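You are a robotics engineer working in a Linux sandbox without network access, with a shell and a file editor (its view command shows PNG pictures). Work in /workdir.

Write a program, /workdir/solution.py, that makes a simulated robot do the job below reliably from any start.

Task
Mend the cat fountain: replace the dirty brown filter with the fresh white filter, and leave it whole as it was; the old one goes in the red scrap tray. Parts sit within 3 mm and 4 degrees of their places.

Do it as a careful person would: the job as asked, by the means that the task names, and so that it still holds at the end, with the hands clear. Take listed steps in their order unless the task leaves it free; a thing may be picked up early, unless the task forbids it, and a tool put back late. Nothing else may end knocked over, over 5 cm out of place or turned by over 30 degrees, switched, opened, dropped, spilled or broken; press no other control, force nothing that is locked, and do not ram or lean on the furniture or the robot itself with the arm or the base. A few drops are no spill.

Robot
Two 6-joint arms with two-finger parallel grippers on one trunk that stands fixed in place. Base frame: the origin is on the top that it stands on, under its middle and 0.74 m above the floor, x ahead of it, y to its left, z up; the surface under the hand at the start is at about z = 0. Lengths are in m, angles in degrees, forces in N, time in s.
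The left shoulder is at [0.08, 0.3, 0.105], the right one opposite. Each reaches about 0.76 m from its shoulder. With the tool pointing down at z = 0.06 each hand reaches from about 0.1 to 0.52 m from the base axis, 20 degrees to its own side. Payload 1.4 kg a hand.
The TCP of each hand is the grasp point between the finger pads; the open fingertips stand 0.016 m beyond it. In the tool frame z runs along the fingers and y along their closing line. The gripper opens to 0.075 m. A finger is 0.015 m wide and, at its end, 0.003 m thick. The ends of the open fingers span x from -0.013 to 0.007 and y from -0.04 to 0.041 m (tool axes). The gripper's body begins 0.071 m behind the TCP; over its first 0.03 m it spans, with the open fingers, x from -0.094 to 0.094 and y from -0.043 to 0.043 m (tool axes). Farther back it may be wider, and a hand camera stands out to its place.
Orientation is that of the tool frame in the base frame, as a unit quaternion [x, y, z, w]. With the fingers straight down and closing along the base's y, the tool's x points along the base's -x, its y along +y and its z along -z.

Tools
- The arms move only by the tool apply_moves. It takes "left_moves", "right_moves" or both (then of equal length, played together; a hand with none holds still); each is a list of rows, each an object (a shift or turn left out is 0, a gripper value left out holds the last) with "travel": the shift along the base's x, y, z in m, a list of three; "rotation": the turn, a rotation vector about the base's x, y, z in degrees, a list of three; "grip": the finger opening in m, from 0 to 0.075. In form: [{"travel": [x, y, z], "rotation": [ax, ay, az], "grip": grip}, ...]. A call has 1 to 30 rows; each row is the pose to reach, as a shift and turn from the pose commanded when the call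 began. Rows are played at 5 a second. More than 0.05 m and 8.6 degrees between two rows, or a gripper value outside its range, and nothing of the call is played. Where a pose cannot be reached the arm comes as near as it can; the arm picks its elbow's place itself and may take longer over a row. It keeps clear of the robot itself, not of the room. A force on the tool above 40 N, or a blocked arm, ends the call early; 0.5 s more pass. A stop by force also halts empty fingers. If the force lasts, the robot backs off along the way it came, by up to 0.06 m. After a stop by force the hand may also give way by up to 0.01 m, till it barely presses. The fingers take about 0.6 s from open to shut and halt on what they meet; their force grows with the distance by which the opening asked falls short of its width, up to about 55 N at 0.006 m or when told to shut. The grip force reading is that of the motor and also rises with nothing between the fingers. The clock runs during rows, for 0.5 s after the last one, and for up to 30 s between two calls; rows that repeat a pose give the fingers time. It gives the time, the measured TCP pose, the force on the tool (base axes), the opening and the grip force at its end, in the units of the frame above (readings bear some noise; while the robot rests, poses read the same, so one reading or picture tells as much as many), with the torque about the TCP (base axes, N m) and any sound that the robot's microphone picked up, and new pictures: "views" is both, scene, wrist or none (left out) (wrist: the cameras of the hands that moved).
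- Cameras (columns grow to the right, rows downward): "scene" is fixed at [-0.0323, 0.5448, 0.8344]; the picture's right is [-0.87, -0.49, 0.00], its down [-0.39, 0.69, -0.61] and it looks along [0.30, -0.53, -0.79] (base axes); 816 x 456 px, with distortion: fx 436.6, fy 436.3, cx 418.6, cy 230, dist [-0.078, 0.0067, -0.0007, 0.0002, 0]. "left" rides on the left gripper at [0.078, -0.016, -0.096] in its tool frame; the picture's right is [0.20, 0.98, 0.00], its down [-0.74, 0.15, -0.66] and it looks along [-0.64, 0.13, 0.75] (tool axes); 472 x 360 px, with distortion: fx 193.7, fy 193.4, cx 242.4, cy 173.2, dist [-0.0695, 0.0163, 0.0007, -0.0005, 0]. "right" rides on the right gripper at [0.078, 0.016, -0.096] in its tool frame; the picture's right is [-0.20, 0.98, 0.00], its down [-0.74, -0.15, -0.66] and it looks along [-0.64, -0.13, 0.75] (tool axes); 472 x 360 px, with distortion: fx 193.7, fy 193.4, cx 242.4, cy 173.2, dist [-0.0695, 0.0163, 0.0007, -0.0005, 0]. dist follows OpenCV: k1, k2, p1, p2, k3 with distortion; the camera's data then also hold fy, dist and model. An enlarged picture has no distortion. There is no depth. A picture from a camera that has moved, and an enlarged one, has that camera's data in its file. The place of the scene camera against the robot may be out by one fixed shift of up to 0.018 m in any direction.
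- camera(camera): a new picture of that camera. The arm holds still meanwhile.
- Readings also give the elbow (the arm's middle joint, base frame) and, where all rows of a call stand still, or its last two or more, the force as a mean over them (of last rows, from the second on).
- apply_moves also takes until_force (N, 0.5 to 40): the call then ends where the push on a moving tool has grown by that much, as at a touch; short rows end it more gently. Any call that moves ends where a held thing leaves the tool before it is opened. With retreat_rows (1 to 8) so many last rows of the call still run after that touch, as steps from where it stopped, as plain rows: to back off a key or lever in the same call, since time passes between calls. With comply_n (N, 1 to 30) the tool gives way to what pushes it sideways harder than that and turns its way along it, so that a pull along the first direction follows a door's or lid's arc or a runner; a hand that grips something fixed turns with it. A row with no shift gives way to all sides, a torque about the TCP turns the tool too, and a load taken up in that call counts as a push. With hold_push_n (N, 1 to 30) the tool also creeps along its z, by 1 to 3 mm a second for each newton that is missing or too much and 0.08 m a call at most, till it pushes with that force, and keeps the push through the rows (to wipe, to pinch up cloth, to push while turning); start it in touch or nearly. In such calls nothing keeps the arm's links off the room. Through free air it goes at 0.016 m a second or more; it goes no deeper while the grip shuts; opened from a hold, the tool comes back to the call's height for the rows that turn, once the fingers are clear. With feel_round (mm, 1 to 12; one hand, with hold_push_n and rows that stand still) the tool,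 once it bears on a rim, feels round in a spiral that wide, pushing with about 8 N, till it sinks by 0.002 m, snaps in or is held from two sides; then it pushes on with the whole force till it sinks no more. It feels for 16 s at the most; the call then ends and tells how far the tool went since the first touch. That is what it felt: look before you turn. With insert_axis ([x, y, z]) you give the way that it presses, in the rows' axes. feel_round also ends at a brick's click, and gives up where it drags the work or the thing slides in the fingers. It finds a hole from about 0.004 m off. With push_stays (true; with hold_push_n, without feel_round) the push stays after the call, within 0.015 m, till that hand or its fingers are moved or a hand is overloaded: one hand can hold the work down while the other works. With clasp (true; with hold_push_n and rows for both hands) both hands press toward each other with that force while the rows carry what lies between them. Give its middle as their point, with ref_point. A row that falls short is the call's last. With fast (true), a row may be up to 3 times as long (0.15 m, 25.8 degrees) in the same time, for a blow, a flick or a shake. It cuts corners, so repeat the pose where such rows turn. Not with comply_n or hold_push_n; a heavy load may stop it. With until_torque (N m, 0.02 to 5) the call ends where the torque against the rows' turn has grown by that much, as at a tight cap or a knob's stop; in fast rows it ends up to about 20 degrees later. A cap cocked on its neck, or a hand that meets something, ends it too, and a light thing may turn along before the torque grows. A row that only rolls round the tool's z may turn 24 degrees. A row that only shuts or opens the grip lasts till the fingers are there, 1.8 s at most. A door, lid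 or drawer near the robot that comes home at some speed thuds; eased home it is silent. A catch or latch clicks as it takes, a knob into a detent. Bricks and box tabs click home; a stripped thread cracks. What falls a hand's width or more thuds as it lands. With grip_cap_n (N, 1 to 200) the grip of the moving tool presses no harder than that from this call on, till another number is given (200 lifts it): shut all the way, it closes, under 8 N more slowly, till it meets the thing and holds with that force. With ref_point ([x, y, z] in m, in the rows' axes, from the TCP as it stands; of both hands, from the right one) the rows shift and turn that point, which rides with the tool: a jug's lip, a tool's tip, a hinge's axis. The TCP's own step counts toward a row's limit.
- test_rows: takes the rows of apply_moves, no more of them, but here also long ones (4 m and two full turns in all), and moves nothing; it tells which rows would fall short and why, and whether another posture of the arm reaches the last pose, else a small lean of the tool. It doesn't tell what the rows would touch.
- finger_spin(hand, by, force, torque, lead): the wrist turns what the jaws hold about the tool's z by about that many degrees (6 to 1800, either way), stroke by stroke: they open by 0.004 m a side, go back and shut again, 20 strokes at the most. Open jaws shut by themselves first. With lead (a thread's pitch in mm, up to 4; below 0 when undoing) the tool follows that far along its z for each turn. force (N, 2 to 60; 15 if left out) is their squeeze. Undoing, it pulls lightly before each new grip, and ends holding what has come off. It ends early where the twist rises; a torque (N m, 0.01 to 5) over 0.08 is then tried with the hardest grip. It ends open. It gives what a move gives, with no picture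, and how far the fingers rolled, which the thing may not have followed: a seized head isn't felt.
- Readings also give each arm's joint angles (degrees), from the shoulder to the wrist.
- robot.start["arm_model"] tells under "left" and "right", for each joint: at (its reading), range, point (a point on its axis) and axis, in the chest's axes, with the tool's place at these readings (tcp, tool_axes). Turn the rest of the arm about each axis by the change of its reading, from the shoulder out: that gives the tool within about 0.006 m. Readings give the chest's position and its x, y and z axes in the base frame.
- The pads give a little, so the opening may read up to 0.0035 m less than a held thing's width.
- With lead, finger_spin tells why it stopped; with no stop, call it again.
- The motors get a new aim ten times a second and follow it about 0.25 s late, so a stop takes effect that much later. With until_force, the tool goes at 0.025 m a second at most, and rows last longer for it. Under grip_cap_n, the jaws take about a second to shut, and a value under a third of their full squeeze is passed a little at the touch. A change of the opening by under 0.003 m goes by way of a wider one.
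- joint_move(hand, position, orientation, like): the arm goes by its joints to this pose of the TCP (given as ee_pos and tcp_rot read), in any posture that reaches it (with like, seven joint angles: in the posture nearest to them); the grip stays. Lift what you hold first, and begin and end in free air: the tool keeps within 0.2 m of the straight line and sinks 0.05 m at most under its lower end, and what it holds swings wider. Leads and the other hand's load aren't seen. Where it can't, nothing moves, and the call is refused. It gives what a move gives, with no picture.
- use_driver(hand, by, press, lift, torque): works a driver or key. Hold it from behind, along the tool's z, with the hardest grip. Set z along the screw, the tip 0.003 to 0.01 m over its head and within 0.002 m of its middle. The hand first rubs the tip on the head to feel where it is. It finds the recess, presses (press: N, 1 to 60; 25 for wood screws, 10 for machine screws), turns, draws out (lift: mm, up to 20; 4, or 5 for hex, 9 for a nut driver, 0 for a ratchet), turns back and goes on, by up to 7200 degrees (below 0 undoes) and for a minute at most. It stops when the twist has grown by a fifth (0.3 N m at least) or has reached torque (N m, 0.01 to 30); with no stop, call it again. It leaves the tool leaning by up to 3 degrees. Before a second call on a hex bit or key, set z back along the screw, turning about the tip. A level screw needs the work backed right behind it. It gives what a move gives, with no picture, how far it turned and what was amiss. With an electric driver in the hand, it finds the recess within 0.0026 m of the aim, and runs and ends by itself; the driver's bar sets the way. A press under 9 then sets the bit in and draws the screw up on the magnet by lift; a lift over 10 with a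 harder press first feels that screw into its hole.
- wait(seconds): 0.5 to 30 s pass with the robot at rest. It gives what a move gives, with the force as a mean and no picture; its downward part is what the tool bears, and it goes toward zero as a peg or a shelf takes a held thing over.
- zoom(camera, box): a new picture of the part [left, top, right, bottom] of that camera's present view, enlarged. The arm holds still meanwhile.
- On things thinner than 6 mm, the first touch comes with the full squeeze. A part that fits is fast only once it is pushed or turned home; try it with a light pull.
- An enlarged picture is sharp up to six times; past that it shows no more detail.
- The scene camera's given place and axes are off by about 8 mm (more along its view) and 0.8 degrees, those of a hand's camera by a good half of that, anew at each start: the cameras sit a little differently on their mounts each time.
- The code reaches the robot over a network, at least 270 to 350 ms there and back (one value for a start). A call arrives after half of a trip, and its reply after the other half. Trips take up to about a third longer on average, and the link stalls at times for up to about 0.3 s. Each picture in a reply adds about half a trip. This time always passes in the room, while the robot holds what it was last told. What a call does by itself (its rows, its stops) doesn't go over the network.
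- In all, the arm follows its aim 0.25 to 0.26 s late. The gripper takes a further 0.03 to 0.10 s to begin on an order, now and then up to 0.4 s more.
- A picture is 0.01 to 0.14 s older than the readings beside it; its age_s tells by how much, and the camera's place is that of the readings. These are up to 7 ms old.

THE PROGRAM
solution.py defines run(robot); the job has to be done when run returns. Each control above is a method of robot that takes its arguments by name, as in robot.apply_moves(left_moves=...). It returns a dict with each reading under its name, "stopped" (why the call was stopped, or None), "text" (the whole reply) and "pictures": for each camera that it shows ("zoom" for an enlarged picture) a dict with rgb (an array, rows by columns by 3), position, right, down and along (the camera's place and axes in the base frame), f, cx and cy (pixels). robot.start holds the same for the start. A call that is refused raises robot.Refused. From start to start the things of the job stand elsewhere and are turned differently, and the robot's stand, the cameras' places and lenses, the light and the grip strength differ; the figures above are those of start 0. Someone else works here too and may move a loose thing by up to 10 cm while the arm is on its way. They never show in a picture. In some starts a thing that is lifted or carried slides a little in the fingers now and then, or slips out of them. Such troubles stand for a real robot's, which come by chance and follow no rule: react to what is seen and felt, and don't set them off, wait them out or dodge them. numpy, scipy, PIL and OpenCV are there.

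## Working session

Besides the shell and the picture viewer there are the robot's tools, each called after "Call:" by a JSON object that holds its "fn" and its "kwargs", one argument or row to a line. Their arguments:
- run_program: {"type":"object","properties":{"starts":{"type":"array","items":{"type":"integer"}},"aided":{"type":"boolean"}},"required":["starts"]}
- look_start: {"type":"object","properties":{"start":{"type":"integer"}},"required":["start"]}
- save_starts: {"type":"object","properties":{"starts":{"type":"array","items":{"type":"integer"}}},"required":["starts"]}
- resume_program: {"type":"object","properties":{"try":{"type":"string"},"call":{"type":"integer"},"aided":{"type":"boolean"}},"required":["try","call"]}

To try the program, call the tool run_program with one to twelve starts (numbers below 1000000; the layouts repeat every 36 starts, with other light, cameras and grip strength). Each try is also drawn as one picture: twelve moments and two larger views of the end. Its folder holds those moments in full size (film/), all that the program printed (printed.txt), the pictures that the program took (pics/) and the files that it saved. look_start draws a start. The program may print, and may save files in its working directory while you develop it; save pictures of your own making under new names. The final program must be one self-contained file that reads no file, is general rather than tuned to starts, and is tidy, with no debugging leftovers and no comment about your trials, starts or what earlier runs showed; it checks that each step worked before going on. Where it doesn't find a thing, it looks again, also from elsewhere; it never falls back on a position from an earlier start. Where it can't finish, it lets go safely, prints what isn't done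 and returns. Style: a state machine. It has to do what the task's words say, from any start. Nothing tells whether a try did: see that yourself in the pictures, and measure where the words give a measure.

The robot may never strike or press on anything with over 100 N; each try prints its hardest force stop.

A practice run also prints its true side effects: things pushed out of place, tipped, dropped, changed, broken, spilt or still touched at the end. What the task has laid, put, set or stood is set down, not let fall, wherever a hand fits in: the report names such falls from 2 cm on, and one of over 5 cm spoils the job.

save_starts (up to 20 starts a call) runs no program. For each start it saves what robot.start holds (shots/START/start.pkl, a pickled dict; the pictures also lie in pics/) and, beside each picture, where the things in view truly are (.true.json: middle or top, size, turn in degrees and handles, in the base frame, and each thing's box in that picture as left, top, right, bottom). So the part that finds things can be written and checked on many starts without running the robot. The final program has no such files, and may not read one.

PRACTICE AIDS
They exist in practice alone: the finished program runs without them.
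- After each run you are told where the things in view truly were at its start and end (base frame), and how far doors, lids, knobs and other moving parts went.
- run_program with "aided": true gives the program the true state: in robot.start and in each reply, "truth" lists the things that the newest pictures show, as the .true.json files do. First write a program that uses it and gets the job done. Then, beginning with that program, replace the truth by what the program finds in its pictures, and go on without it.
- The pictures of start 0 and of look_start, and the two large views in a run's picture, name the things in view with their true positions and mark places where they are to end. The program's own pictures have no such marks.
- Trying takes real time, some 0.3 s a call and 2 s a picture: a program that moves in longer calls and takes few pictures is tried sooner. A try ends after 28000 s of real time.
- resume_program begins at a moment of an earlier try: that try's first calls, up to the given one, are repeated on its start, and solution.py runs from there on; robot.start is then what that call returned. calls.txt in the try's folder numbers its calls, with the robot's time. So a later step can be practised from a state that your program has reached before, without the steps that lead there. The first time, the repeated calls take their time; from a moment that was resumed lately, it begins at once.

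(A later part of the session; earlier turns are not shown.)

```bash
cd /workdir/dev; cat src/30_fit.py src/40_arm.py
```

```text
# ---------------------------------------------------------------- measuring a thing in a picture

def match_edges(view, thing, pose, reach, covers):
    """For each visible point of the thing's edges: the point, its normal in the picture, the nearest strong
    edge pixel within reach (m) along that normal, and whether there is one."""
    eye, scale = pose.inverse().apply(view.pose.p), view.scale(pose.p)
    count = int(np.ceil(max(reach * scale, 2.0) * 2))
    steps = np.arange(-count - 4, count + 5) / 2
    edges, hub = thing.edges, Cover(pose, *thing.hub, thing.height)
    if eye[2] < 0:
        edges, hub = thing.edges_below, Cover(pose, thing.hub[0], 0.0, thing.body[0])
    found = [(np.zeros((0, 3)), np.zeros((0, 2)), np.zeros((0, 2)), np.zeros(0, bool))]
    for edge in edges:
        model, tangents, outward = edge.points(eye)
        if len(model) == 0:
            continue
        pixels = view.project(pose.apply(model))
        along = unit(view.project(pose.apply(model + 1e-4 * tangents)) - pixels + 1e-9)
        normals = along[:, ::-1] * [1, -1]
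        out = view.project(pose.apply(model + 1e-4 * outward)) - pixels
        normals *= np.where((normals * out).sum(1) < 0, -1, 1)[:, None]
        on_hub = edge.foot[0] < hub.radius
        if on_hub and edge.sign < 0:
            keep = view.inside(pixels, 4)
        else:
            keep = view.shows(pose.apply(model), covers if on_hub else [hub, *covers], -5 * edge.sign * normals)
        if not keep.any():
            continue
        model, pixels, along, normals = model[keep], pixels[keep], along[keep], normals[keep]
        grid = pixels[:, None] + steps[:, None] * normals[:, None]
        profile = sum(sample(view.channels[edge.colour], grid + k * along[:, None]) for k in (-1, 0, 1)) / 3
        fall = -2 * edge.sign * ndimage.gaussian_filter1d(profile, 1.5, axis=1, order=1)[:, 3:-3]
        summits = (fall[:, 1:-1] >= fall[:, :-2]) & (fall[:, 1:-1] > fall[:, 2:])
        merit = summits * np.sqrt(np.maximum(fall[:, 1:-1], 0)) * np.exp(-(steps[4:-4] / steps[-5]) ** 2 / 2)
        best, rows = merit.argmax(1), np.arange(len(model))
        left, peak, right = (fall[rows, best + k] for k in range(3))
        offset = steps[4:-4][best] + 0.25 * (left - right) / np.minimum(left - 2 * peak + right, -1e-6)
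        good = (merit.max(1) > 0) & (peak > 2.5)
        found.append((model, normals, pixels + np.where(good, offset, 0)[:, None] * normals, good))
    return tuple(np.concatenate(column) for column in zip(*found))


def nudged(pose, x):
    return Pose(pose.p + x[:3], pose.R @ rot(x[3:]))


def adjust(misses, pose, prior, spread, tolerance, noise):
    """A robust Gauss-Newton fit of a pose. misses(pose) are in metres; spread is the prior's, in m and radians."""
    for _ in range(3):
        base = misses(pose)
        J = np.stack([(misses(nudged(pose, 1e-5 * axis)) - base) / 1e-5 for axis in np.eye(6)], 1)
        weights = np.clip(1 - (base / tolerance) ** 2, 0, None) ** 2 / noise ** 2
        drift = np.r_[pose.p - prior.p, rot_vector(prior.R.T @ pose.R)]
        H = J.T @ (J * weights[:, None]) + np.diag(spread ** -2.0)
        pose = nudged(pose, -np.linalg.solve(H, J.T @ (weights * base) + drift / spread ** 2))
    return pose


def fit_outline(view, thing, guess, spread, covers, reach):
    """The pose whose edges fit the picture best, and the share of its visible edge points that it explains."""
    pose, share = guess, 0.0
    while reach > 0.0009:
        model, normals, pixels, good = match_edges(view, thing, pose, reach, covers)
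        if good.sum() < 15:
            return guess, 0.0
        scale = view.scale(pose.p)

        def misses(trial):
            return ((view.project(trial.apply(model[good])) - pixels[good]) * normals[good]).sum(1) / scale

        pose = adjust(misses, pose, guess, spread, max(0.9 * reach, 1.5 / scale), max(0.0008, reach / 2))
        near = 0.0015 if thing is TRAY else 0.0005
        share = (np.abs(misses(pose)) < max(near, 0.8 / scale)).sum() / max(len(good), 40)
        reach *= 0.68
    return pose, share


def dark_dots(view):
    """The middles of the small dark spots that blue surrounds."""
    blue = view.rgb[..., 2]
    around = cv2.morphologyEx(blue, cv2.MORPH_CLOSE, np.ones((33, 33), np.uint8))
    count, labels, boxes, _ = cv2.connectedComponentsWithStats((blue < 0.6 * around).astype(np.uint8))
    dots = []
    for label, (x, y, w, h, _) in enumerate(boxes[1:], 1):
        if max(w, h) > 32 or min(x, y) < 2 or x + w + 2 > view.size[0] or y + h + 2 > view.size[1]:
            continue
        window = np.s_[y - 2:y + h + 2, x - 2:x + w + 2]
        rest = labels[window] != label
        ground = np.median(blue[window][rest])
        if np.percentile(view.channels["blue"][window][rest], 15) > 18 and blue[window][~rest].min() < 0.6 * ground:
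            depth = np.clip(0.9 * ground - blue[window], 1e-6, None)
            dots.append(np.array(ndimage.center_of_mass(depth))[::-1] + [x - 2, y - 2])
    return np.array(dots).reshape(-1, 2)


def likely_rings(view, dots, guess):
    """Poses of the dish to start a fit from: the guess, then those near it whose ring passes by the most dots."""
    yield guess
    radius, z = DISH_HOLES
    middles, rings = np.array(list(product(*[np.arange(-0.09, 0.091, 0.003)] * 2, [0.0]))), []
    for rise in np.arange(-0.06, 0.061, 0.012):
        flat = view.on_plane(dots, guess @ Pose((z + rise) * UP))
        votes = np.exp(-((np.linalg.norm(flat - middles[:, None], axis=-1) - radius) / 0.004) ** 2).sum(1)
        rings.append((votes.max() - 15 * abs(rise), guess @ Pose(middles[votes.argmax()] + rise * UP)))
    yield from (pose for _, pose in sorted(rings, key=lambda each: -each[0])[:5])


def fit_holes(view, dots, guess):
    """The dish's pose from its ring of holes, or None."""
    radius, z = DISH_HOLES
    pose, spread, step = guess, np.array([0.05, 0.05, 0.05, 0.3, 0.3, 0.5]), np.radians(DISH.period)
    for reach in (0.012, 0.006, 0.003, 0.001):
        flat = view.on_plane(dots, pose @ Pose(z * UP))
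        on_ring = np.abs(np.hypot(*flat[:, :2].T) - radius) < reach
        if on_ring.sum() < 6:
            return None
        angles, pixels = np.arctan2(flat[on_ring, 1], flat[on_ring, 0]), dots[on_ring]
        phase = np.angle(np.exp(2j * np.pi * angles / step).sum()) * step / (2 * np.pi)
        model = ring(radius, z, np.round((angles - phase) / step) * step)
        scale = view.scale(pose.p)

        def misses(trial):
            return (view.project(trial.apply(model)) - pixels).ravel() / scale

        pose = adjust(misses, pose.turned(np.degrees(phase)), guess, spread, 2 * reach, 0.0002)
    close = np.linalg.norm(misses(pose).reshape(-1, 2), axis=1) < max(0.0003, 0.5 / scale)
    if close.sum() < max(6, 0.8 * len(close)):
        return None
    return pose.turned(wrap(guess.yaw - pose.yaw) - wrap(guess.yaw - pose.yaw, DISH.period))


def ribs_aligned(view, pose, covers):
    """A filter's pose, turned by the least that lays its x axis along a rib."""
    angles = np.radians(np.arange(360.0))
    points = pose.apply(np.stack([ring(r, 0.0115, angles) for r in np.linspace(0.032, 0.054, 12)]))
    light = sample(view.channels["light"], view.project(points))
    shown = view.shows(points, [*covers, Cover(pose, 0.019, 0.0, 0.028)])
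    change = (ndimage.gaussian_filter1d(light, 0.7, axis=1, order=1, mode="wrap") * shown).sum(0)
    lines = np.sqrt(np.abs(change) / np.maximum(shown.sum(0), 6))
    folded = ndimage.gaussian_filter1d(lines.reshape(6, 60).sum(0), 2.5, mode="wrap")
    return pose.turned(wrap(folded.argmax(), 60))


def measure(view, thing, guess, rough=False, covers=(), turned=True):
    """The thing's pose as the picture shows it, or None. A rough guess may be centimetres off, and turned too."""
    if thing is DISH:
        dots = dark_dots(view)
        starts = likely_rings(view, dots, guess) if len(dots) >= 6 else ()
        return next(filter(None, (fit_holes(view, dots, start) for start in starts)), None)
    reach = min(0.02, thing.radius / 3.5) if rough else 0.007
    shift, rise, lean = {BASIN: (0.03, 0.002, 0.007), TRAY: (0.03, 0.007, 0.025)}.get(
        thing, (0.04, 0.03, 0.2) if rough else (0.01, 0.005, 0.04))
    spread = np.array([shift, shift, rise, lean, lean, 0.3 if thing in (DAISY, TRAY) else 1e-4])
    turns = {DAISY: (0, 15, -15), TRAY: range(0, 180, 20)}.get(thing, (0,)) if rough and turned else (0,)
    depths = (0.0, -0.007, 0.007) if thing is FRESH_FILTER else (0.0,)
    starts = [guess.turned(turn).shifted(depth * unit(guess.p - view.pose.p)) for turn, depth in product(turns, depths)]
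    looks = [thing, thing.in_shade()] if thing in FILTERS else [thing]
    fits = [fit_outline(view, look, start, spread, covers, reach) for look, start in product(looks, starts)]
    # Three sides of the tray also fit a tray that lies crosswise, but at a wrong height.
    pose, share = max(fits, key=lambda fit: fit[1] - 10 * (thing is TRAY) * abs(fit[0].p[2] - guess.p[2]))
    if thing not in FILTERS:
        return pose if share >= 0.6 else None
    # A disc that is tilted the other way about the line of sight has the same outline, but not the same bore.
    twin = Pose(pose.p, rot(np.pi * unit(view.pose.p - pose.p)) @ pose.R)
    twins = [fit_outline(view, look, twin, spread, covers, reach) for look in looks if rough and 0.4 < share < 0.9]
    for fit, share in sorted([(pose, share), *twins], key=lambda fit: -fit[1]):
        bore = match_edges(view, replace(thing, edges=thing.edges[-1:]), fit, 0.001, ())[3]
        if share >= 0.6 and (bore.sum() >= 10 or fit is pose and fit.tilt < 10):
            return ribs_aligned(view, fit, covers)
    return None


# ---------------------------------------------------------------- searching the table

CELL = 0.004
TABLE = np.stack(np.meshgrid(np.arange(-0.1, 0.72, CELL), np.arange(-0.8, 0.8, CELL), [0.0], indexing="ij"), -1)[:, :, 0]


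def from_above(view, image, z, covers=()):
    """An image of the view laid out on the table's grid at a height; 0 where the view doesn't show it."""
    points = TABLE + z * UP
    return sample(image, view.project(points)) * view.shows(points, covers)


def ring_mean(image, inner, outer):
    steps = np.arange(-np.ceil(outer / CELL), np.ceil(outer / CELL) + 1) * CELL
    distance = np.hypot(*np.meshgrid(steps, steps))
    kernel = ((distance >= inner) & (distance <= outer)).astype(np.float32)
    return cv2.filter2D(image.astype(np.float32), -1, kernel / kernel.sum(), borderType=cv2.BORDER_CONSTANT)


def peaks(score, points, least, apart):
    """The indices of up to three best scores whose points lie apart."""
    found = []
    while len(found) < 3 and score.max(initial=0.0) > least:
        found.append(np.unravel_index(score.argmax(), score.shape))
        score = score * (np.linalg.norm(points - points[found[-1]], axis=-1) > apart)
    return found


def search(view, thing, z, covers=()):
    """Places where a patch of the thing's colour and size stands at a height, with a score for each."""
    radius, *heights = thing.patch or (thing.radius, *thing.body)
    signs = view.masks[thing.colour] - view.masks["wood"]
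    patch = np.minimum(*(from_above(view, signs, z + height, covers) for height in heights))
    score = ring_mean(patch, 0.0, 0.95 * radius) - 1.5 * ring_mean(patch > 0, 1.1 * radius, 1.1 * radius + 0.02)
    return [(float(score[best]), at_height(TABLE[best], z)) for best in peaks(score, TABLE, 0.2, 1.2 * thing.radius)]


def search_on_edge(view, thing, fountain):
    """The likeliest poses of a filter that stands on its edge by the basin or in it, its hub outward."""
    distance, azimuth, twist, tilt = (each.ravel() for each in np.meshgrid(
        np.arange(0.015, 0.17, 0.007), np.arange(0, 360, 3), np.arange(-45, 46, 15), np.arange(45, 91, 15)))
    R = Rotation.from_euler("ZYZ", np.c_[azimuth + twist, tilt, -azimuth - twist], degrees=True).as_matrix()
    floor = np.where(distance < 0.075, thing.seat, 0.0)
    p = fountain + ring(distance, floor + thing.radius * np.sin(np.radians(tilt)), np.radians(azimuth))
    facing = (unit(view.pose.p - p) * R[:, :, 2]).sum(1) > 0.4
    p, R = p[facing], R[facing]

    def around(image, radius, z):
        points = p[:, None] + ring(radius, z, np.radians(np.arange(0, 360, 15))) @ R.transpose(0, 2, 1)
        return ndimage.map_coordinates(image, view.project(points).transpose(2, 0, 1)[::-1], order=1)

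    def strength(step):
        return np.sqrt(np.clip(step / 36, 0, 1)).mean(1)

    light, colour = (cv2.GaussianBlur(view.channels[name], (0, 0), 1.0) for name in ("light", thing.colour))
    score = (around(view.masks["white" if thing is FRESH_FILTER else "warm"], 0.045, 0.012).mean(1)
             + strength(np.abs(around(colour, 0.059, 0.012) - around(colour, 0.068, 0.009)))
             - strength(np.abs(around(colour, 0.05, 0.012) - around(colour, 0.041, 0.012)))
             + 0.7 * strength(around(light, 0.012, 0.026) - around(light, 0.0, 0.026)))
    return [Pose(p[best], R[best]) for best in peaks(score, p, 1.7, 0.015)]


def free_room(views):
    """For each cell of the table's grid, how far bare wood reaches round it. Joints tell the floor from wood."""
    seen = blocked = np.zeros(TABLE.shape[:2], bool)
    for view in views:
        light = cv2.GaussianBlur(view.channels["light"], (0, 0), 0.7)
        joints = cv2.morphologyEx(light, cv2.MORPH_BLACKHAT, np.ones((7, 7), np.uint8)) > 0.2 * light
        other = cv2.dilate((joints | (view.masks["warm"] == 0)).astype(np.float32), np.ones((2, 2), np.uint8))
        clear = 1 - cv2.dilate(view.masks["gripper"], np.ones((9, 9), np.uint8))
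        seen = seen | (from_above(view, clear, 0.0) > 0.5)
        blocked = blocked | (from_above(view, other * clear, 0.0) > 0.3)
    return cv2.distanceTransform(np.pad(seen & ~blocked, 1).astype(np.uint8), cv2.DIST_L2, 5)[1:-1, 1:-1] * CELL


# ---------------------------------------------------------------- arms

OPEN = 0.075
TIP_CORNER = np.array([0.0035, 0.0, 0.016])     # in the tool's axes, between the fingertips' corners that the camera sees
FINGERS = np.array([[0.0, y, z] for y in (-0.05, 0.05) for z in (-0.005, 0.035)])
PINCH = np.array([0.0, 0.0, 0.010])             # the point between the fingers by which parts are held
HAND = np.array([[a * x, b * y, z] for a, b in product(np.linspace(-1, 1, 9), np.linspace(-1, 1, 5))
                 for x, y, z in ((0.026, 0.04, -0.022), (0.035, 0.047, -0.041), (0.044, 0.054, -0.06),
                                 (0.094, 0.043, -0.075))])
DEAD_BAND = np.array([0.34, 0.85, 0.52, 0.62, 0.68, 0.58])   # degrees that friction holds each joint back
TRAVEL_HEIGHT = 0.19                            # the empty hand passes over the whole fountain at this height
LOOKOUTS = (0, -55, 55, 100)                    # directions in which a hand looks over the table; > 0 is its own side


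class Trouble(Exception):
    """Something didn't go as it should."""


class Arm:
    """One arm with its camera. Its poses are true ones: the readings corrected by the calibration."""

    def __init__(self, robot, side):
        self.robot, self.side = robot, side
        start = robot.start
        self.chain = Chain(start["arm_model"][side], np.array(start["chest position"]))
        self.base = at_height(self.chain.points[0], 0.0)
        self.errors = np.zeros(12)          # joint offsets (degrees), camera shift (mm) and turn (degrees)
        self.q = self.chain.zero
        self.take(start)
        self.command, self.q_command = self.reading, self.q
        self.heard = ""
        self.sag = np.zeros(6)              # the middle of each joint's dead band
        self.lens = View(start["pictures"][side])
        self.mount = self.reading.inverse() @ self.lens.pose

    def take(self, reply):
        """Takes the readings of a reply."""
        side = self.side
        self.reading = Pose(reply[side + "_ee_pos"], Rotation.from_quat(reply[side + "_tcp_rot"]).as_matrix())
        self.q = self.chain.inverse(self.reading, self.q)[0]
        self.opening = reply[side + "_gripper_width"]

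    @property
    def pose(self):
        return self.chain.forward(self.q + self.errors[:6])

    def camera_pose(self, q, errors):
        mount = Pose(self.mount.p + 1e-3 * errors[6:9], rot(np.radians(errors[9:])) @ self.mount.R)
        return self.chain.forward(q + errors[:6]) @ mount

    def azimuth(self, point):
        return float(np.degrees(np.arctan2(point[1] - self.base[1], point[0] - self.base[0])))

    def radius(self, point):
        return norm(point[:2] - self.base[:2])

    def within(self, point, near, far):
        """The nearest point whose distance from the arm's base lies between the two."""
        return at_height(self.base + np.clip(self.radius(point), near, far) * heading(self.azimuth(point)), point[2])

    def stance(self, point, lean, spin=0.0):
        """The tool at a point, its fingers leaning away from the arm's base, then turned about the vertical."""
        return Pose(point, rot_z(self.azimuth(point) + spin) @ rot([0, -np.radians(lean), 0]) @ np.diag([-1, 1, -1]))

    def easy_stance(self, point, least=15.0, spin=0.0):
        """The stance with the smallest lean that the arm reaches, or None."""
        stances = (self.stance(point, lean, spin) for lean in np.arange(least, least + 30, 2))
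        return next((stance for stance in stances if self.joints(stance)[1]), None)

    def lookout(self, direction):
        return self.easy_stance(self.base + 0.18 * heading(direction * np.sign(self.base[1])) + 0.21 * UP)

    def joints(self, pose, near=None):
        """The readings that give a true pose, and whether they are well within reach."""
        if near is None:
            near = np.array([self.azimuth(pose.p) * self.chain.axes[0, 2], 0, 100, 60, 90, 0])
        q, found = self.chain.inverse(pose, near + self.errors[:6])
        q = q - self.errors[:6]
        low, high = self.chain.limits.T
        return q, found and bool((q > low + 4).all() and (q < high - 4).all() and q[2] > 28)

    def balls(self, q):
        """Middles and radii of balls that enclose the arm from the elbow on."""
        tool, joints, _ = self.chain.frames(q)
        hand = tool.apply([[0, 0.05, -0.08], [0, -0.05, -0.08], self.mount.p, [0, 0, 0]])
        return np.vstack([joints[2:], joints[2:4].mean(0), hand]), np.array([0.07] * 5 + [0.05] * 3 + [0.04])

    def clearance(self, pose, other, postures):
        """The least gap between this arm at a pose and the other arm in any of its postures."""
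        middles, radii = self.balls(self.joints(pose)[0])
        return min((np.linalg.norm(middles[:, None] - others, axis=-1) - radii[:, None] - other_radii).min()
                   for others, other_radii in map(other.balls, postures))

    def row(self, pose):
        return {"travel": (pose.p - self.command.p).tolist(),
                "rotation": np.degrees(rot_vector(pose.R @ self.command.R.T)).tolist()}

    def permits(self, poses, other=None, postures=()):
        """Whether the robot's own check lets the arm go through these poses, and the other through its postures."""
        moves = {}
        for arm, path in ((self, [self.joints(pose)[0] for pose in poses]), (other, postures)):
            if path:
                stages = np.linspace([arm.q, *path[:-1]], path, 6, axis=1)[:, 1:].reshape(-1, 6)
                moves[arm.side + "_moves"] = [arm.row(arm.chain.forward(q)) for q in stages]
        return "every row is in reach" in self.robot.test_rows(**moves)["text"]

    def send(self, commands, grip=None):
        """Plays a list of joint commands."""
        stages = []
        for last, q in zip([self.q_command, *commands], commands):
            a, b = self.chain.forward(last), self.chain.forward(q)
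            count = int(max(norm(b.p - a.p) / 0.043, a.angle_to(b) / 7.5)) + 1
            stages += list(np.linspace(last, q, count + 1)[1:])
        for first in range(0, len(stages), 30):
            batch = stages[first:first + 30]
            rows = [self.row(self.chain.forward(q)) for q in batch]
            if grip is not None:
                rows[0]["grip"] = float(np.clip(grip, 0.0, OPEN))
            reply = self.robot.apply_moves(**{self.side + "_moves": rows})
            self.take(reply)
            self.heard += str(reply.get("heard", ""))
            self.command, self.q_command = self.chain.forward(batch[-1]), batch[-1]
            if reply["stopped"] or norm(self.reading.p - self.command.p) > 0.05:
                self.command, self.q_command, self.sag = self.reading, self.q, np.zeros(6)
                raise Trouble(f"the {self.side} arm was stopped ({reply['stopped'] or 'it fell short'})")

    def play(self, path, grip=None, free=True):
        """Runs through a list of joint readings, each joint's command leading by its dead band.
        A move in free air also shows where the middle of each dead band lies."""
        lead = np.clip((self.q_command - self.q - self.sag) / DEAD_BAND, -1, 1)
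        commands, before = [], self.q
        for last, q in zip([before, *path], path):
            lead = np.clip(lead + (q - last) / 0.06, -1, 1)
            commands.append(np.clip(q + self.sag + lead * DEAD_BAND, *self.chain.limits.T))
        self.send(commands + commands[-1:], grip)
        if free:
            lag = self.q_command - self.q
            followed = (np.abs(self.q - before) > 0.25) & (np.abs(lead) == 1)
            self.sag = self.sag + 0.35 * followed * (lag - lead * DEAD_BAND - self.sag)
            self.sag = np.clip(self.sag, lag - 1.15 * DEAD_BAND, lag + 1.15 * DEAD_BAND)

    def move(self, *poses, step=0.03, grip=None, free=True):
        """Moves in straight lines through true poses."""
        path = [self.q]
        for last, pose in zip([self.pose, *poses], poses):
            count = int(max(norm(pose.p - last.p) / step, last.angle_to(pose) / 4.5)) + 1
            for i in range(count):
                path.append(self.joints(last.toward(pose, (i + 1) / count), path[-1])[0])
        if norm(self.chain.forward(path[-1] + self.errors[:6]).p - poses[-1].p) > 0.002:
            raise Trouble(f"the {self.side} arm doesn't reach so far")
        self.play(path[1:], grip, free)

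    def raised(self, pose, height):
        """The pose at that height at least, drawn in toward the base if the arm is too short for it."""
        point = at_height(pose.p, max(pose.p[2], height))
        poses = [Pose(self.within(point, 0.0, self.radius(point) - pull), pose.R) for pull in np.arange(0, 0.1, 0.01)]
        return next((each for each in poses if self.joints(each)[1]), poses[0])

    def travel(self, goal, height=TRAVEL_HEIGHT, grip=None):
        """Goes up to a height, over to the goal without cutting close by the arm's base, and down."""
        here = self.pose
        if norm(goal.p - here.p) < 0.008 and here.angle_to(goal) < 2 and grip is None:
            return
        start, end = self.raised(here, height), self.raised(goal, height)
        near = min(0.21, self.radius(start.p), self.radius(end.p))
        way = [start.toward(end, share) for share in np.linspace(0, 1, int(norm(end.p - start.p) / 0.056) + 2)]
        self.move(*[Pose(self.within(pose.p, near, np.inf), pose.R) for pose in way], goal, grip=grip)

    def swing(self, goal, grip=None):
        """Goes to a pose by turning all joints evenly."""
        self.play(list(np.linspace(self.q, self.joints(goal)[0], 20)[1:]), grip)

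    def go_home(self):
        self.travel(self.lookout(0))

    def settle(self, pose, within=0.001):
        for _ in range(4):
            if norm(self.pose.p - pose.p) < within:
                break
            self.move(pose, step=0.01)

    def lower(self, goal, stage=0.012):
        """Sinks to a pose in short stages, and no farther once something bears the tool, which then stalls and lags
        more than friction explains. The soft joints keep the push to a few newtons. Returns whether it met something."""
        start = self.pose
        count = int(norm(goal.p - start.p) / stage) + 1
        for i in range(count):
            aim, before = start.toward(goal, (i + 1) / count), self.pose.p[2]
            self.move(aim, step=0.004, free=False)
            stalled = before - self.pose.p[2] < 0.5 * (start.p[2] - goal.p[2]) / count
            if stalled and self.pose.p[2] - aim.p[2] > max(0.007, 0.075 * self.radius(aim.p) ** 2):
                return True
        return False

    def relax(self):
        """Takes the push off what the tool bears on."""
        self.play([self.q], free=False)

    def grip(self, opening):
        self.send([self.q_command] * 5, opening)

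    def look(self, points=None):
        """A new picture of the hand's camera, enlarged to the points if there are any."""
        self.lens.pose = self.camera_pose(self.q, self.errors)
        if points is None:
            picture = self.robot.camera(camera=self.side)["pictures"][self.side]
        else:
            pixels = np.clip(self.lens.project(points), 0, self.lens.size - 1)
            middle, span = (pixels.max(0) + pixels.min(0)) / 2, np.ptp(pixels, axis=0) + 10
            half = np.clip((span / self.lens.size).max(), 1 / 6, 1) * self.lens.size / 2
            middle = np.clip(middle, half, self.lens.size - half)
            box = [int(round(value)) for value in np.r_[middle - half, middle + half]]
            picture = self.robot.zoom(camera=self.side, box=box)["pictures"]["zoom"]
        view = View(picture)
        self.q = self.chain.inverse(view.pose @ self.mount.inverse(), self.q)[0]
        view.pose = self.camera_pose(self.q, self.errors)
        return view
```

```bash
cd /workdir/dev; cat src/50_calib.py src/60_plan.py; cat logger.py inj.sh
```

```text
# ---------------------------------------------------------------- calibration

def finger_tips(views, tool, opening):
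    """The middle between the open fingers' tips in the tool's axes, or None. The views are taken against different
    backgrounds, so only the fingers are dark in all of them; the tool's pose is that of the last."""
    brightness = np.max([view.rgb.max(2) + np.ptp(view.rgb, axis=2) for view in views], axis=0)
    view, pixels = views[-1], []
    along, across = np.meshgrid(np.arange(-18, 18, 0.1), np.arange(-14, 14, 0.1), indexing="ij")
    apart = opening + 0.003
    for sign in (-1, 1):
        tip = TIP_CORNER + [0, sign * apart / 2, 0]
        middle, beyond = view.project(tool.apply([tip, tip + 0.002 * UP]))
        axis = unit(beyond - middle) * view.scale(tool.apply(tip)) * 1e-3
        grid = middle + along[..., None] * axis + across[..., None] * [-axis[1], axis[0]]
        patch = sample(brightness, grid)
        dark = patch < (np.percentile(patch, 3) + np.percentile(patch, 70)) / 2
        labels = cv2.connectedComponents(dark.astype(np.uint8))[1]
        finger = labels == np.bincount(labels[0], minlength=2)[1:].argmax() + 1
        rows = np.nonzero(finger.sum(1) > 12)[0]
        end = rows[-1] if len(rows) > 60 else len(patch)
        cut_off = end > len(patch) - 5 or finger[end - 15:, [0, -1]].any()
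        if cut_off or (finger[[end - 15, end - 30, end - 60]].sum(1) > [72, 92, 140]).any():
            return None
        pixels.append(grid[end, int(round(np.nonzero(finger[end - 15:end + 1])[1].mean()))])
    rays = view.rays(pixels) @ tool.R
    depths = np.linalg.lstsq(np.c_[-rays[0], rays[1]], [0, apart, 0], rcond=None)[0]
    tips = rays * depths[:, None]
    if norm(tips[1] - tips[0] - [0, apart, 0]) > 0.002:
        return None
    return tool.inverse().apply(view.pose.p) + tips.mean(0)


class Calibration:
    """Finds both arms' joint offsets and camera mounts from views of the fingertips and of the resting dish."""

    SPREAD = np.array([2.0, 1.5, 3.0, 3.0, 2.0, 2.0, 5.0, 5.0, 5.0, 0.4, 0.4, 0.4])

    def __init__(self, arms):
        self.arms, self.shifts, self.sightings = arms, {}, []
        for arm in arms:
            arm.errors = np.zeros(12)

    def add_tips(self, arm, tips):
        arm.errors[6:9] = self.shifts[arm] = 1e3 * (TIP_CORNER - tips)

    def add_dish(self, arm, dish):
        """Takes the dish as the arm's camera sees it now. Returns its corrected pose, and whether all views agree."""
        seen = arm.camera_pose(arm.q, arm.errors).inverse() @ dish
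        self.sightings.append((arm, arm.q, seen))
        fit = least_squares(self.misses, np.concatenate([each.errors for each in self.arms]),
                            max_nfev=8, loss="soft_l1", f_scale=3)
        for each, errors in zip(self.arms, fit.x.reshape(-1, 12)):
            each.errors = errors.copy()
        return arm.camera_pose(arm.q, arm.errors) @ seen, np.abs(fit.fun).max() < 7

    def misses(self, x):
        errors = dict(zip(self.arms, x.reshape(-1, 12)))
        poses = [arm.camera_pose(q, errors[arm]) @ seen for arm, q, seen in self.sightings]
        places = np.array([[*pose.p[:2], wrap(pose.yaw - poses[0].yaw, DISH.period)] for pose in poses])
        return np.concatenate(
            [errors[arm] / self.SPREAD for arm in self.arms]
            + [(errors[arm][6:9] - shift) / 0.4 for arm, shift in self.shifts.items()]
            + [np.r_[(pose.p[2] - DISH.seat) / 0.001, np.degrees(pose.R[:2, 2]) / 0.15] for pose in poses]
            + [((places - places.mean(0)) / [0.001, 0.001, 0.2]).ravel()])


# ---------------------------------------------------------------- planning

CARRY_HEIGHT = 0.14     # a carried part's foot passes over the pipe at this height


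def gripping(arm, part, pose, lean, spin):
    """The tool's pose that holds the part by its hub, tilted as the part is."""
    pinch = pose.apply(part.grip * UP)
    R = pose.R @ rot_z(-pose.yaw) @ arm.stance(pinch, lean, spin).R
    return Pose(pinch - R @ PINCH, R)


def keeps_clear(tool, fountain):
    """Whether the hand stays off the table, the basin's wall and the dish's edge."""
    hand = tool.apply(HAND) - fountain
    on_wall = (np.abs(np.hypot(*hand[:, :2].T) - BASIN.radius + 0.005) < 0.014) & (hand[:, 2] < 0.1)
    return hand[:, 2].min() > 0.003 and not on_wall.any()


def plan_grip(arm, part, pose, goal, fountain, turn_free):
    """The easiest way for the arm to take the part from its pose to the goal, or None: the part's pose in the
    tool's axes, and the goal, turned as it suits (by the part's period, or any way if turn_free)."""
    @lru_cache(maxsize=None)
    def fits(end, lean, spin, margin):
        low, high = (gripping(arm, part, each, lean, spin) for each in (end, end.level(CARRY_HEIGHT)))
        if not (keeps_clear(low, fountain) and arm.joints(high)[1] and arm.joints(low)[1]):
            return False
        return arm.permits([high, low, low.shifted(-margin * heading(arm.azimuth(low.p)))])

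    swing = arm.azimuth(goal.p) - arm.azimuth(pose.p)
    first, step = (swing, 10.0) if turn_free else (wrap(goal.yaw - pose.yaw), part.period)
    options = []
    for lean, spin, periods in product((15, 11, 19, 7, 23, 27, 31), range(-60, 61, 10), range(-9, 10)):
        turn = first + periods * step
        goal_spin = 5 * round(wrap(spin + turn - swing) / 5)
        if abs(goal_spin) <= 60:
            unlike_before = periods != 0 and part is not FRESH_FILTER and not turn_free
            cost = abs(lean - 15) + 0.15 * abs(spin) + 0.25 * abs(goal_spin) + 20 * unlike_before
            options.append((cost, lean, spin, goal_spin, turn))
    for margin, (_, lean, spin, goal_spin, turn) in product((0.025, 0.008), sorted(options)):
        if fits(pose, lean, spin, margin) and fits(goal, lean, goal_spin, margin):
            return gripping(arm, part, pose, lean, spin).inverse() @ pose, Pose(goal.p, rot_z(pose.yaw + turn))
    return None


def rim_grips(part, pose):
    """The ways to pinch a part's rim, steepest first: its pose in the tool's axes, and its pose once pinched.
    The fingers can't lie flat on the table, so they tip up a part that does."""
    radius, z, _ = part.rim
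    middle, grips = pose.apply(z * UP), []
    for turn, roll in product(range(0, 360, 15), (90, -90)):
        pinch = Pose([radius, 0.0, z], rot([0.0, -np.pi / 2, 0.0])).turned(roll)
        tool = Pose(np.zeros(3), rot_z(turn)) @ pinch @ Pose(-PINCH)
        lean = 180 - (pose @ tool).tilt
        if lean < (100 if pose.tilt > 120 else 55):
            tip = rot(np.radians(max(lean - 65, 0)) * unit(np.cross(UP, (pose @ tool).R[:, 2]) + 1e-9))
            grips.append((lean, tool.inverse(), Pose(middle + tip @ (pose.p - middle), tip @ pose.R)))
    return [grip[1:] for grip in sorted(grips, key=lambda grip: grip[0])]


def drawn_back(tool):
    return tool @ Pose(-0.04 * UP)


def plan_turn(arm, part, pose, spot, fountain):
    """How the arm takes a part that lies on edge or upside down, and lays it nearly flat on the spot, or None:
    the part's pose in the tool's axes, and its poses when pinched, when lifted and when laid."""
    def hanging(point, R, z):
        return Pose(at_height(point, z - part.bounds(Pose(np.zeros(3), R), 0.0)[:, 2].min()), R)

    def fits(pose, low=False):
        tools = pose @ in_hand.inverse(), drawn_back(pose @ in_hand.inverse())
        if not all(keeps_clear(tool, fountain) and arm.joints(tool)[1] for tool in tools):
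            return False
        middles, radii = arm.balls(arm.joints(tools[1])[0])
        gaps = np.maximum(np.hypot(*(middles - fountain)[:, :2].T) - BASIN.radius, middles[:, 2] - 0.1) - radii
        return not low or gaps.min() > 0

    clear = pose.p + 0.04 * unit(at_height(pose.p - fountain, 0.0))
    outward = np.cross(heading(arm.azimuth(pose.p)), UP)
    for in_hand, pinched in rim_grips(part, pose):
        highs = (hanging(clear, rot(angle * outward) @ pinched.R, CARRY_HEIGHT) for angle in np.arange(0, 0.9, 0.1))
        high = fits(pinched, low=pose.tilt > 120) and next(filter(fits, highs), None)
        if not high or not arm.permits([each @ in_hand.inverse() for each in (high, pinched)]):
            continue
        for lean, spin, roll in product((65, 60, 55), sorted(range(-100, 101, 20), key=abs), (90, -90)):
            R = arm.stance(spot, lean, spin).turned(roll).R @ in_hand.R
            over, laid = hanging(spot, R, CARRY_HEIGHT), hanging(spot, R, 0.0)
            if laid.tilt < 90 and fits(laid, low=True) and fits(over):
                if arm.permits([each @ in_hand.inverse() for each in (high, over, laid)]):
                    return in_hand, pinched, high, laid
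    return None


def watch_pose(arm, fountain, other, postures):
    """Where the arm's camera best sees the basin and a part over it from the side, past its own fingers,
    while it stays clear of the other arm in the given postures."""
    sights, outward, options = BASIN.bounds(Pose(fountain), 0.0), np.sign(arm.base[1]), []
    for distance, turn in product((0.17, 0.2, 0.23, 0.27), range(-40, 81, 20)):
        point = fountain - distance * heading(arm.azimuth(fountain) - outward * turn) + 0.26 * UP
        for lean, spin, roll in product(range(19, 56, 4), (0, 30), range(-45, 91, 15)):
            pose = arm.stance(arm.within(point, 0.15, 0.42), lean, -outward * spin).turned(outward * roll)
            arm.lens.pose = pose @ arm.mount
            pixels = arm.lens.project(sights) / arm.lens.size
            astray = np.abs(pixels - np.clip(pixels, 0.02, [0.98, 0.42])).max()
            awkward = 0.3 * abs(turn - 5) + abs(lean - 35) + 0.3 * spin + 0.2 * abs(roll)
            if astray < 0.2:
                options.append((400 * astray + 100 * distance + awkward, (distance, turn), pose))
    barred = set()
    for _, place, pose in sorted(options, key=lambda option: option[0]):
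        if place not in barred and arm.joints(pose)[1] and arm.clearance(pose, other, postures) > 0.035:
            if arm.permits([pose.shifted([0.0, -0.012 * outward, 0.0])] * len(postures), other, postures):
                return pose
            barred.add(place)
    raise Trouble(f"the {arm.side} hand finds no room to watch the basin")


def parking_spot(arm, part, room, fountain):
    """The best place on bare table for the part, or None. The dish gets the first choice."""
    from_base, from_fountain = TABLE - arm.base, TABLE - fountain
    radius, distance = np.linalg.norm(from_base, axis=-1), np.linalg.norm(from_fountain, axis=-1)
    past_fountain = np.abs(np.cross(unit(from_base), fountain - arm.base)[..., 2]) < 0.17
    usable = (radius > 0.235) & (radius < 0.43) & (distance > 0.24) & (from_base[..., 0] > 0) & ~past_fountain
    cost = 0.3 * distance + np.abs(radius - 0.29) + 2 * np.maximum(from_fountain[..., 0] - 0.03, 0)
    for each in (DISH, part):
        spare = room - each.radius
        merit = np.where(usable & (spare > 0.025), 4 * np.minimum(spare, 0.06) - cost, -np.inf)
        spot = TABLE[np.unravel_index(merit.argmax(), merit.shape)] if merit.max() > -np.inf else None
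        if each is part:
            return spot
        if spot is not None:
            room = np.minimum(room, np.linalg.norm(TABLE - spot, axis=-1) - each.radius - 0.025)


# ================================================================ development only
import pickle, traceback
np.set_printoptions(suppress=True, linewidth=200, precision=1)
LOG = []; OUT = open('log.txt', 'w'); CTX = dict(state='', truth={}, calls=0, time=0)
def say(*a): print(*a, file=OUT, flush=True)
def ps(p): return 'None' if not p else '%s tilt %.1f yaw %.1f' % (p.p * 1e3, p.tilt, p.yaw)
TN = {'basin': 'fountain basin', 'dish': 'blue fountain dish', 'daisy': 'daisy spout', 'fresh filter': 'fresh white filter', 'dirty filter': 'dirty brown filter', 'tray': 'red scrap tray'}
def tr(name):
    t = CTX['truth'].get(TN[name])
    return '' if not t else '  [true %s z %s tilt %s yaw %s]' % ([round(1e3 * c) for c in t['centre'][:2]], round(1e3 * t['foot_top_z'][0]), t['tilt'], t['yaw'])
class Spy:
    def __init__(self, robot): self.r = robot; self.start = robot.start; self.Refused = robot.Refused
    def __getattr__(self, name):
        def call(**k):
            r = getattr(self.r, name)(**k); CTX['calls'] += 1; CTX['time'] = r.get('time_s', CTX['time'])
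            if 'truth' in r and name in ('camera', 'zoom'): CTX['truth'] = {t['name']: t for t in r['truth'] if 'centre' in t}
            odd = [l for l in r['text'].split('\n') if not l.startswith(('left_', 'right_', 'chest', 'time', 'head pan', 'left joints allow', 'right joints allow'))]
            if name == 'apply_moves' and (r.get('stopped') or odd): say('   !!', name, r.get('stopped'), '|', ' / '.join(odd)[:400], '|', r.get('heard'))
            if name == 'apply_moves' and CTX['state'] == 'press': say('   force', [r[k[:-5] + 'ft_force'] for k in k], [r[k[:-5] + 'ee_pos'] for k in k])
            if name == 'test_rows' and 'every row' not in r['text']: say('   test:', r['text'][:200])
            return r
        return call
_look = Arm.look
def look(self, points=None):
    v = _look(self, points); v.n = len(LOG); t = self.pose
    LOG.append(dict(tag='%d %s' % (v.n, CTX['state']), side=self.side, rgb=cv2.imencode('.png', v.rgb.astype(np.uint8))[1].ravel(), K=v.K, dist=v.dist, p=v.pose.p, R=v.pose.R, tp=t.p, tR=t.R, w=self.opening, truth=CTX['truth'], fits=[], zoom=points is not None))
    return v
Arm.look = look
_measure = measure
def measure(view, thing, guess, rough=False, covers=(), turned=True):
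    p = _measure(view, thing, guess, rough, covers, turned)
    LOG[view.n]['fits'].append(dict(name=thing.name, guess=(guess.p, guess.R), rough=rough, covers=[(c.pose.p, c.pose.R, c.radius, c.low, c.high) for c in covers], pose=p and (p.p, p.R)))
    say('   #%d %s %s%s: %s%s%s' % (view.n, LOG[view.n]['side'][0], thing.name, '~' * rough, ps(p), ' d=%s' % ((p.p - guess.p) * 1e3) if p else ' guess %s' % (guess.p * 1e3), tr(thing.name)))
    return p
def _wrap(cls, name, show):
    f = getattr(cls, name)
    def g(self, *a, **k):
        r = f(self, *a, **k); say(show(self, a, r)); return r
    setattr(cls, name, g)
def _state(name):
    f = getattr(Job, name)
    def g(self):
        CTX['state'] = name
        say('%s %s  call %d t=%.0f' % (name.upper(), self.todo and (self.part.name, self.destination), CTX['calls'], CTX['time']))
        if name == 'plan' and len(self.todo) <= STOP_AT: return State.DONE
        try: return f(self)
        except Exception as e: say('  TROUBLE', repr(e)); raise
    setattr(Job, name, g)
for s in State:
    if s is not State.DONE: _state(s.name.lower())
_wrap(Calibration, 'add_dish', lambda s, a, r: '   cal %s %s worst %.1f' % (a[0].side, a[0].errors, np.abs(s.misses(np.concatenate([x.errors for x in s.arms]))).max()))
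_wrap(Calibration, 'add_tips', lambda s, a, r: '   tips %s %s' % (a[0].side, a[0].errors[6:9]))
_wrap(Job, 'on_pipe_axis', lambda s, a, r: '  => %s' % ps(r))
_lower = Arm.lower; _move = Arm.move; LAG = []
def move(self, *a, **k):
    _move(self, *a, **k); LAG.append(round(1e3 * (self.pose.p[2] - a[-1].p[2]), 1))
def lower(self, goal, *a):
    LAG.clear(); r = _lower(self, goal, *a); say('   lower r=%.2f: %s off %s lags %s' % (self.radius(goal.p), r, (self.pose.p - goal.p) * 1e3, list(map(float, LAG)))); return r
Arm.move, Arm.lower = move, lower
_watch = watch_pose
def watch_pose(arm, fountain, other, postures):
    r = _watch(arm, fountain, other, postures); say('   watch', arm.side, (r.p - fountain) * 100, 'gap %.3f' % arm.clearance(r, other, postures)); return r
_wrap(Arm, 'grip', lambda s, a, r: '   grip %.4f -> %.4f' % (a[0], s.opening))
_plan = plan_grip
def plan_grip(arm, part, pose, goal, *a):
    r = _plan(arm, part, pose, goal, *a)
    say('   plan', arm.side, r and ('lean %.0f' % (180 - r[0].tilt), ps(r[1]), 'r %.2f %.2f' % (arm.radius(pose.p), arm.radius(goal.p))))
    return r
_turn = plan_turn
def plan_turn(arm, part, pose, *a):
    r = _turn(arm, part, pose, *a); say('   turn plan', arm.side, r and ('tool tilt %.0f' % (180 - (pose @ r[0].inverse()).tilt), ps(r[1]), ps(r[2]), ps(r[3]))); return r
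INJECT = None; STOP_AT = -1
#INJ
def arm_injection(job, spy):
    """opens the fingers once in chosen steps, where the part is a chosen distance from the fountain's axis"""
    import zlib
    rng = np.random.default_rng(zlib.crc32(np.asarray(spy.start['pictures']['scene']['rgb']).tobytes()) + INJECT['seed'])
    plan = {n: rng.uniform(*INJECT['range'][STEPS[6 - n][0].name[:3]]) for n in INJECT['steps'](rng)}
    if INJECT.get('stop'): globals()['STOP_AT'] = min(plan) - 1
    say('injections', plan); real = spy.r.apply_moves
    def apply_moves(**k):
        key = job.arm.side + '_moves'; n = len(job.todo)
        if job.holding and n in plan and CTX['state'] in ('carry', 'aim') and key in k and job.todo[0] in STEPS:
            rows = k[key]; d = [norm((job.held_pose.p + r['travel'] - job.fountain)[:2]) for r in rows]
            for i in range(len(rows) - 1):
                if min(d[i:i + 2]) <= plan[n] <= max(d[i:i + 2]):
                    t = (plan[n] - d[i]) / (d[i + 1] - d[i]); j = max(i + int(round(t)) - 1, 0)
                    rows[j]['grip'] = job.part.width + 0.008
                    rows += [dict(rows[-1]) for _ in range(min(30, j + 6) - len(rows))]
                    if j + 4 >= len(rows): del rows[j]['grip']; break
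                    rows[j + 4]['grip'] = 0.0
                    say('  INJECT', job.part.name, 'd=%.3f' % plan.pop(n)); break
        return real(**k)
    class Wrapped:
        def __getattr__(s, name): return apply_moves if name == 'apply_moves' else getattr(robot_, name)
    robot_ = spy.r; spy.r = Wrapped()
def run(robot):
    try:
        spy = Spy(robot); job = Job(spy)
        if INJECT: arm_injection(job, spy)
        job.run()
    except Exception: say(traceback.format_exc()); raise
    finally: say('END call %d t=%.0f pictures %d' % (CTX['calls'], CTX['time'], len(LOG))); pickle.dump(LOG, open('log.pkl', 'wb'))
#!/bin/bash
# dev build with slip injection: inj.sh SEED STEPS_EXPR [extra]
cd /workdir; dev/mk.sh >/dev/null
python3 - "$1" "$2" "$3" <<'P'
import sys
s=open('/workdir/solution.py').read()
s=s.replace('#INJ',"INJECT = dict(seed=%s, steps=lambda rng: %s, range=dict(dai=(0.01,0.13),dis=(0.01,0.17),dir=(0.01,0.14),fre=(0.01,0.14)))\n%s"%tuple(sys.argv[1:4]))
open('/workdir/solution.py','w').write(s)
P
python3 -m py_compile solution.py
```

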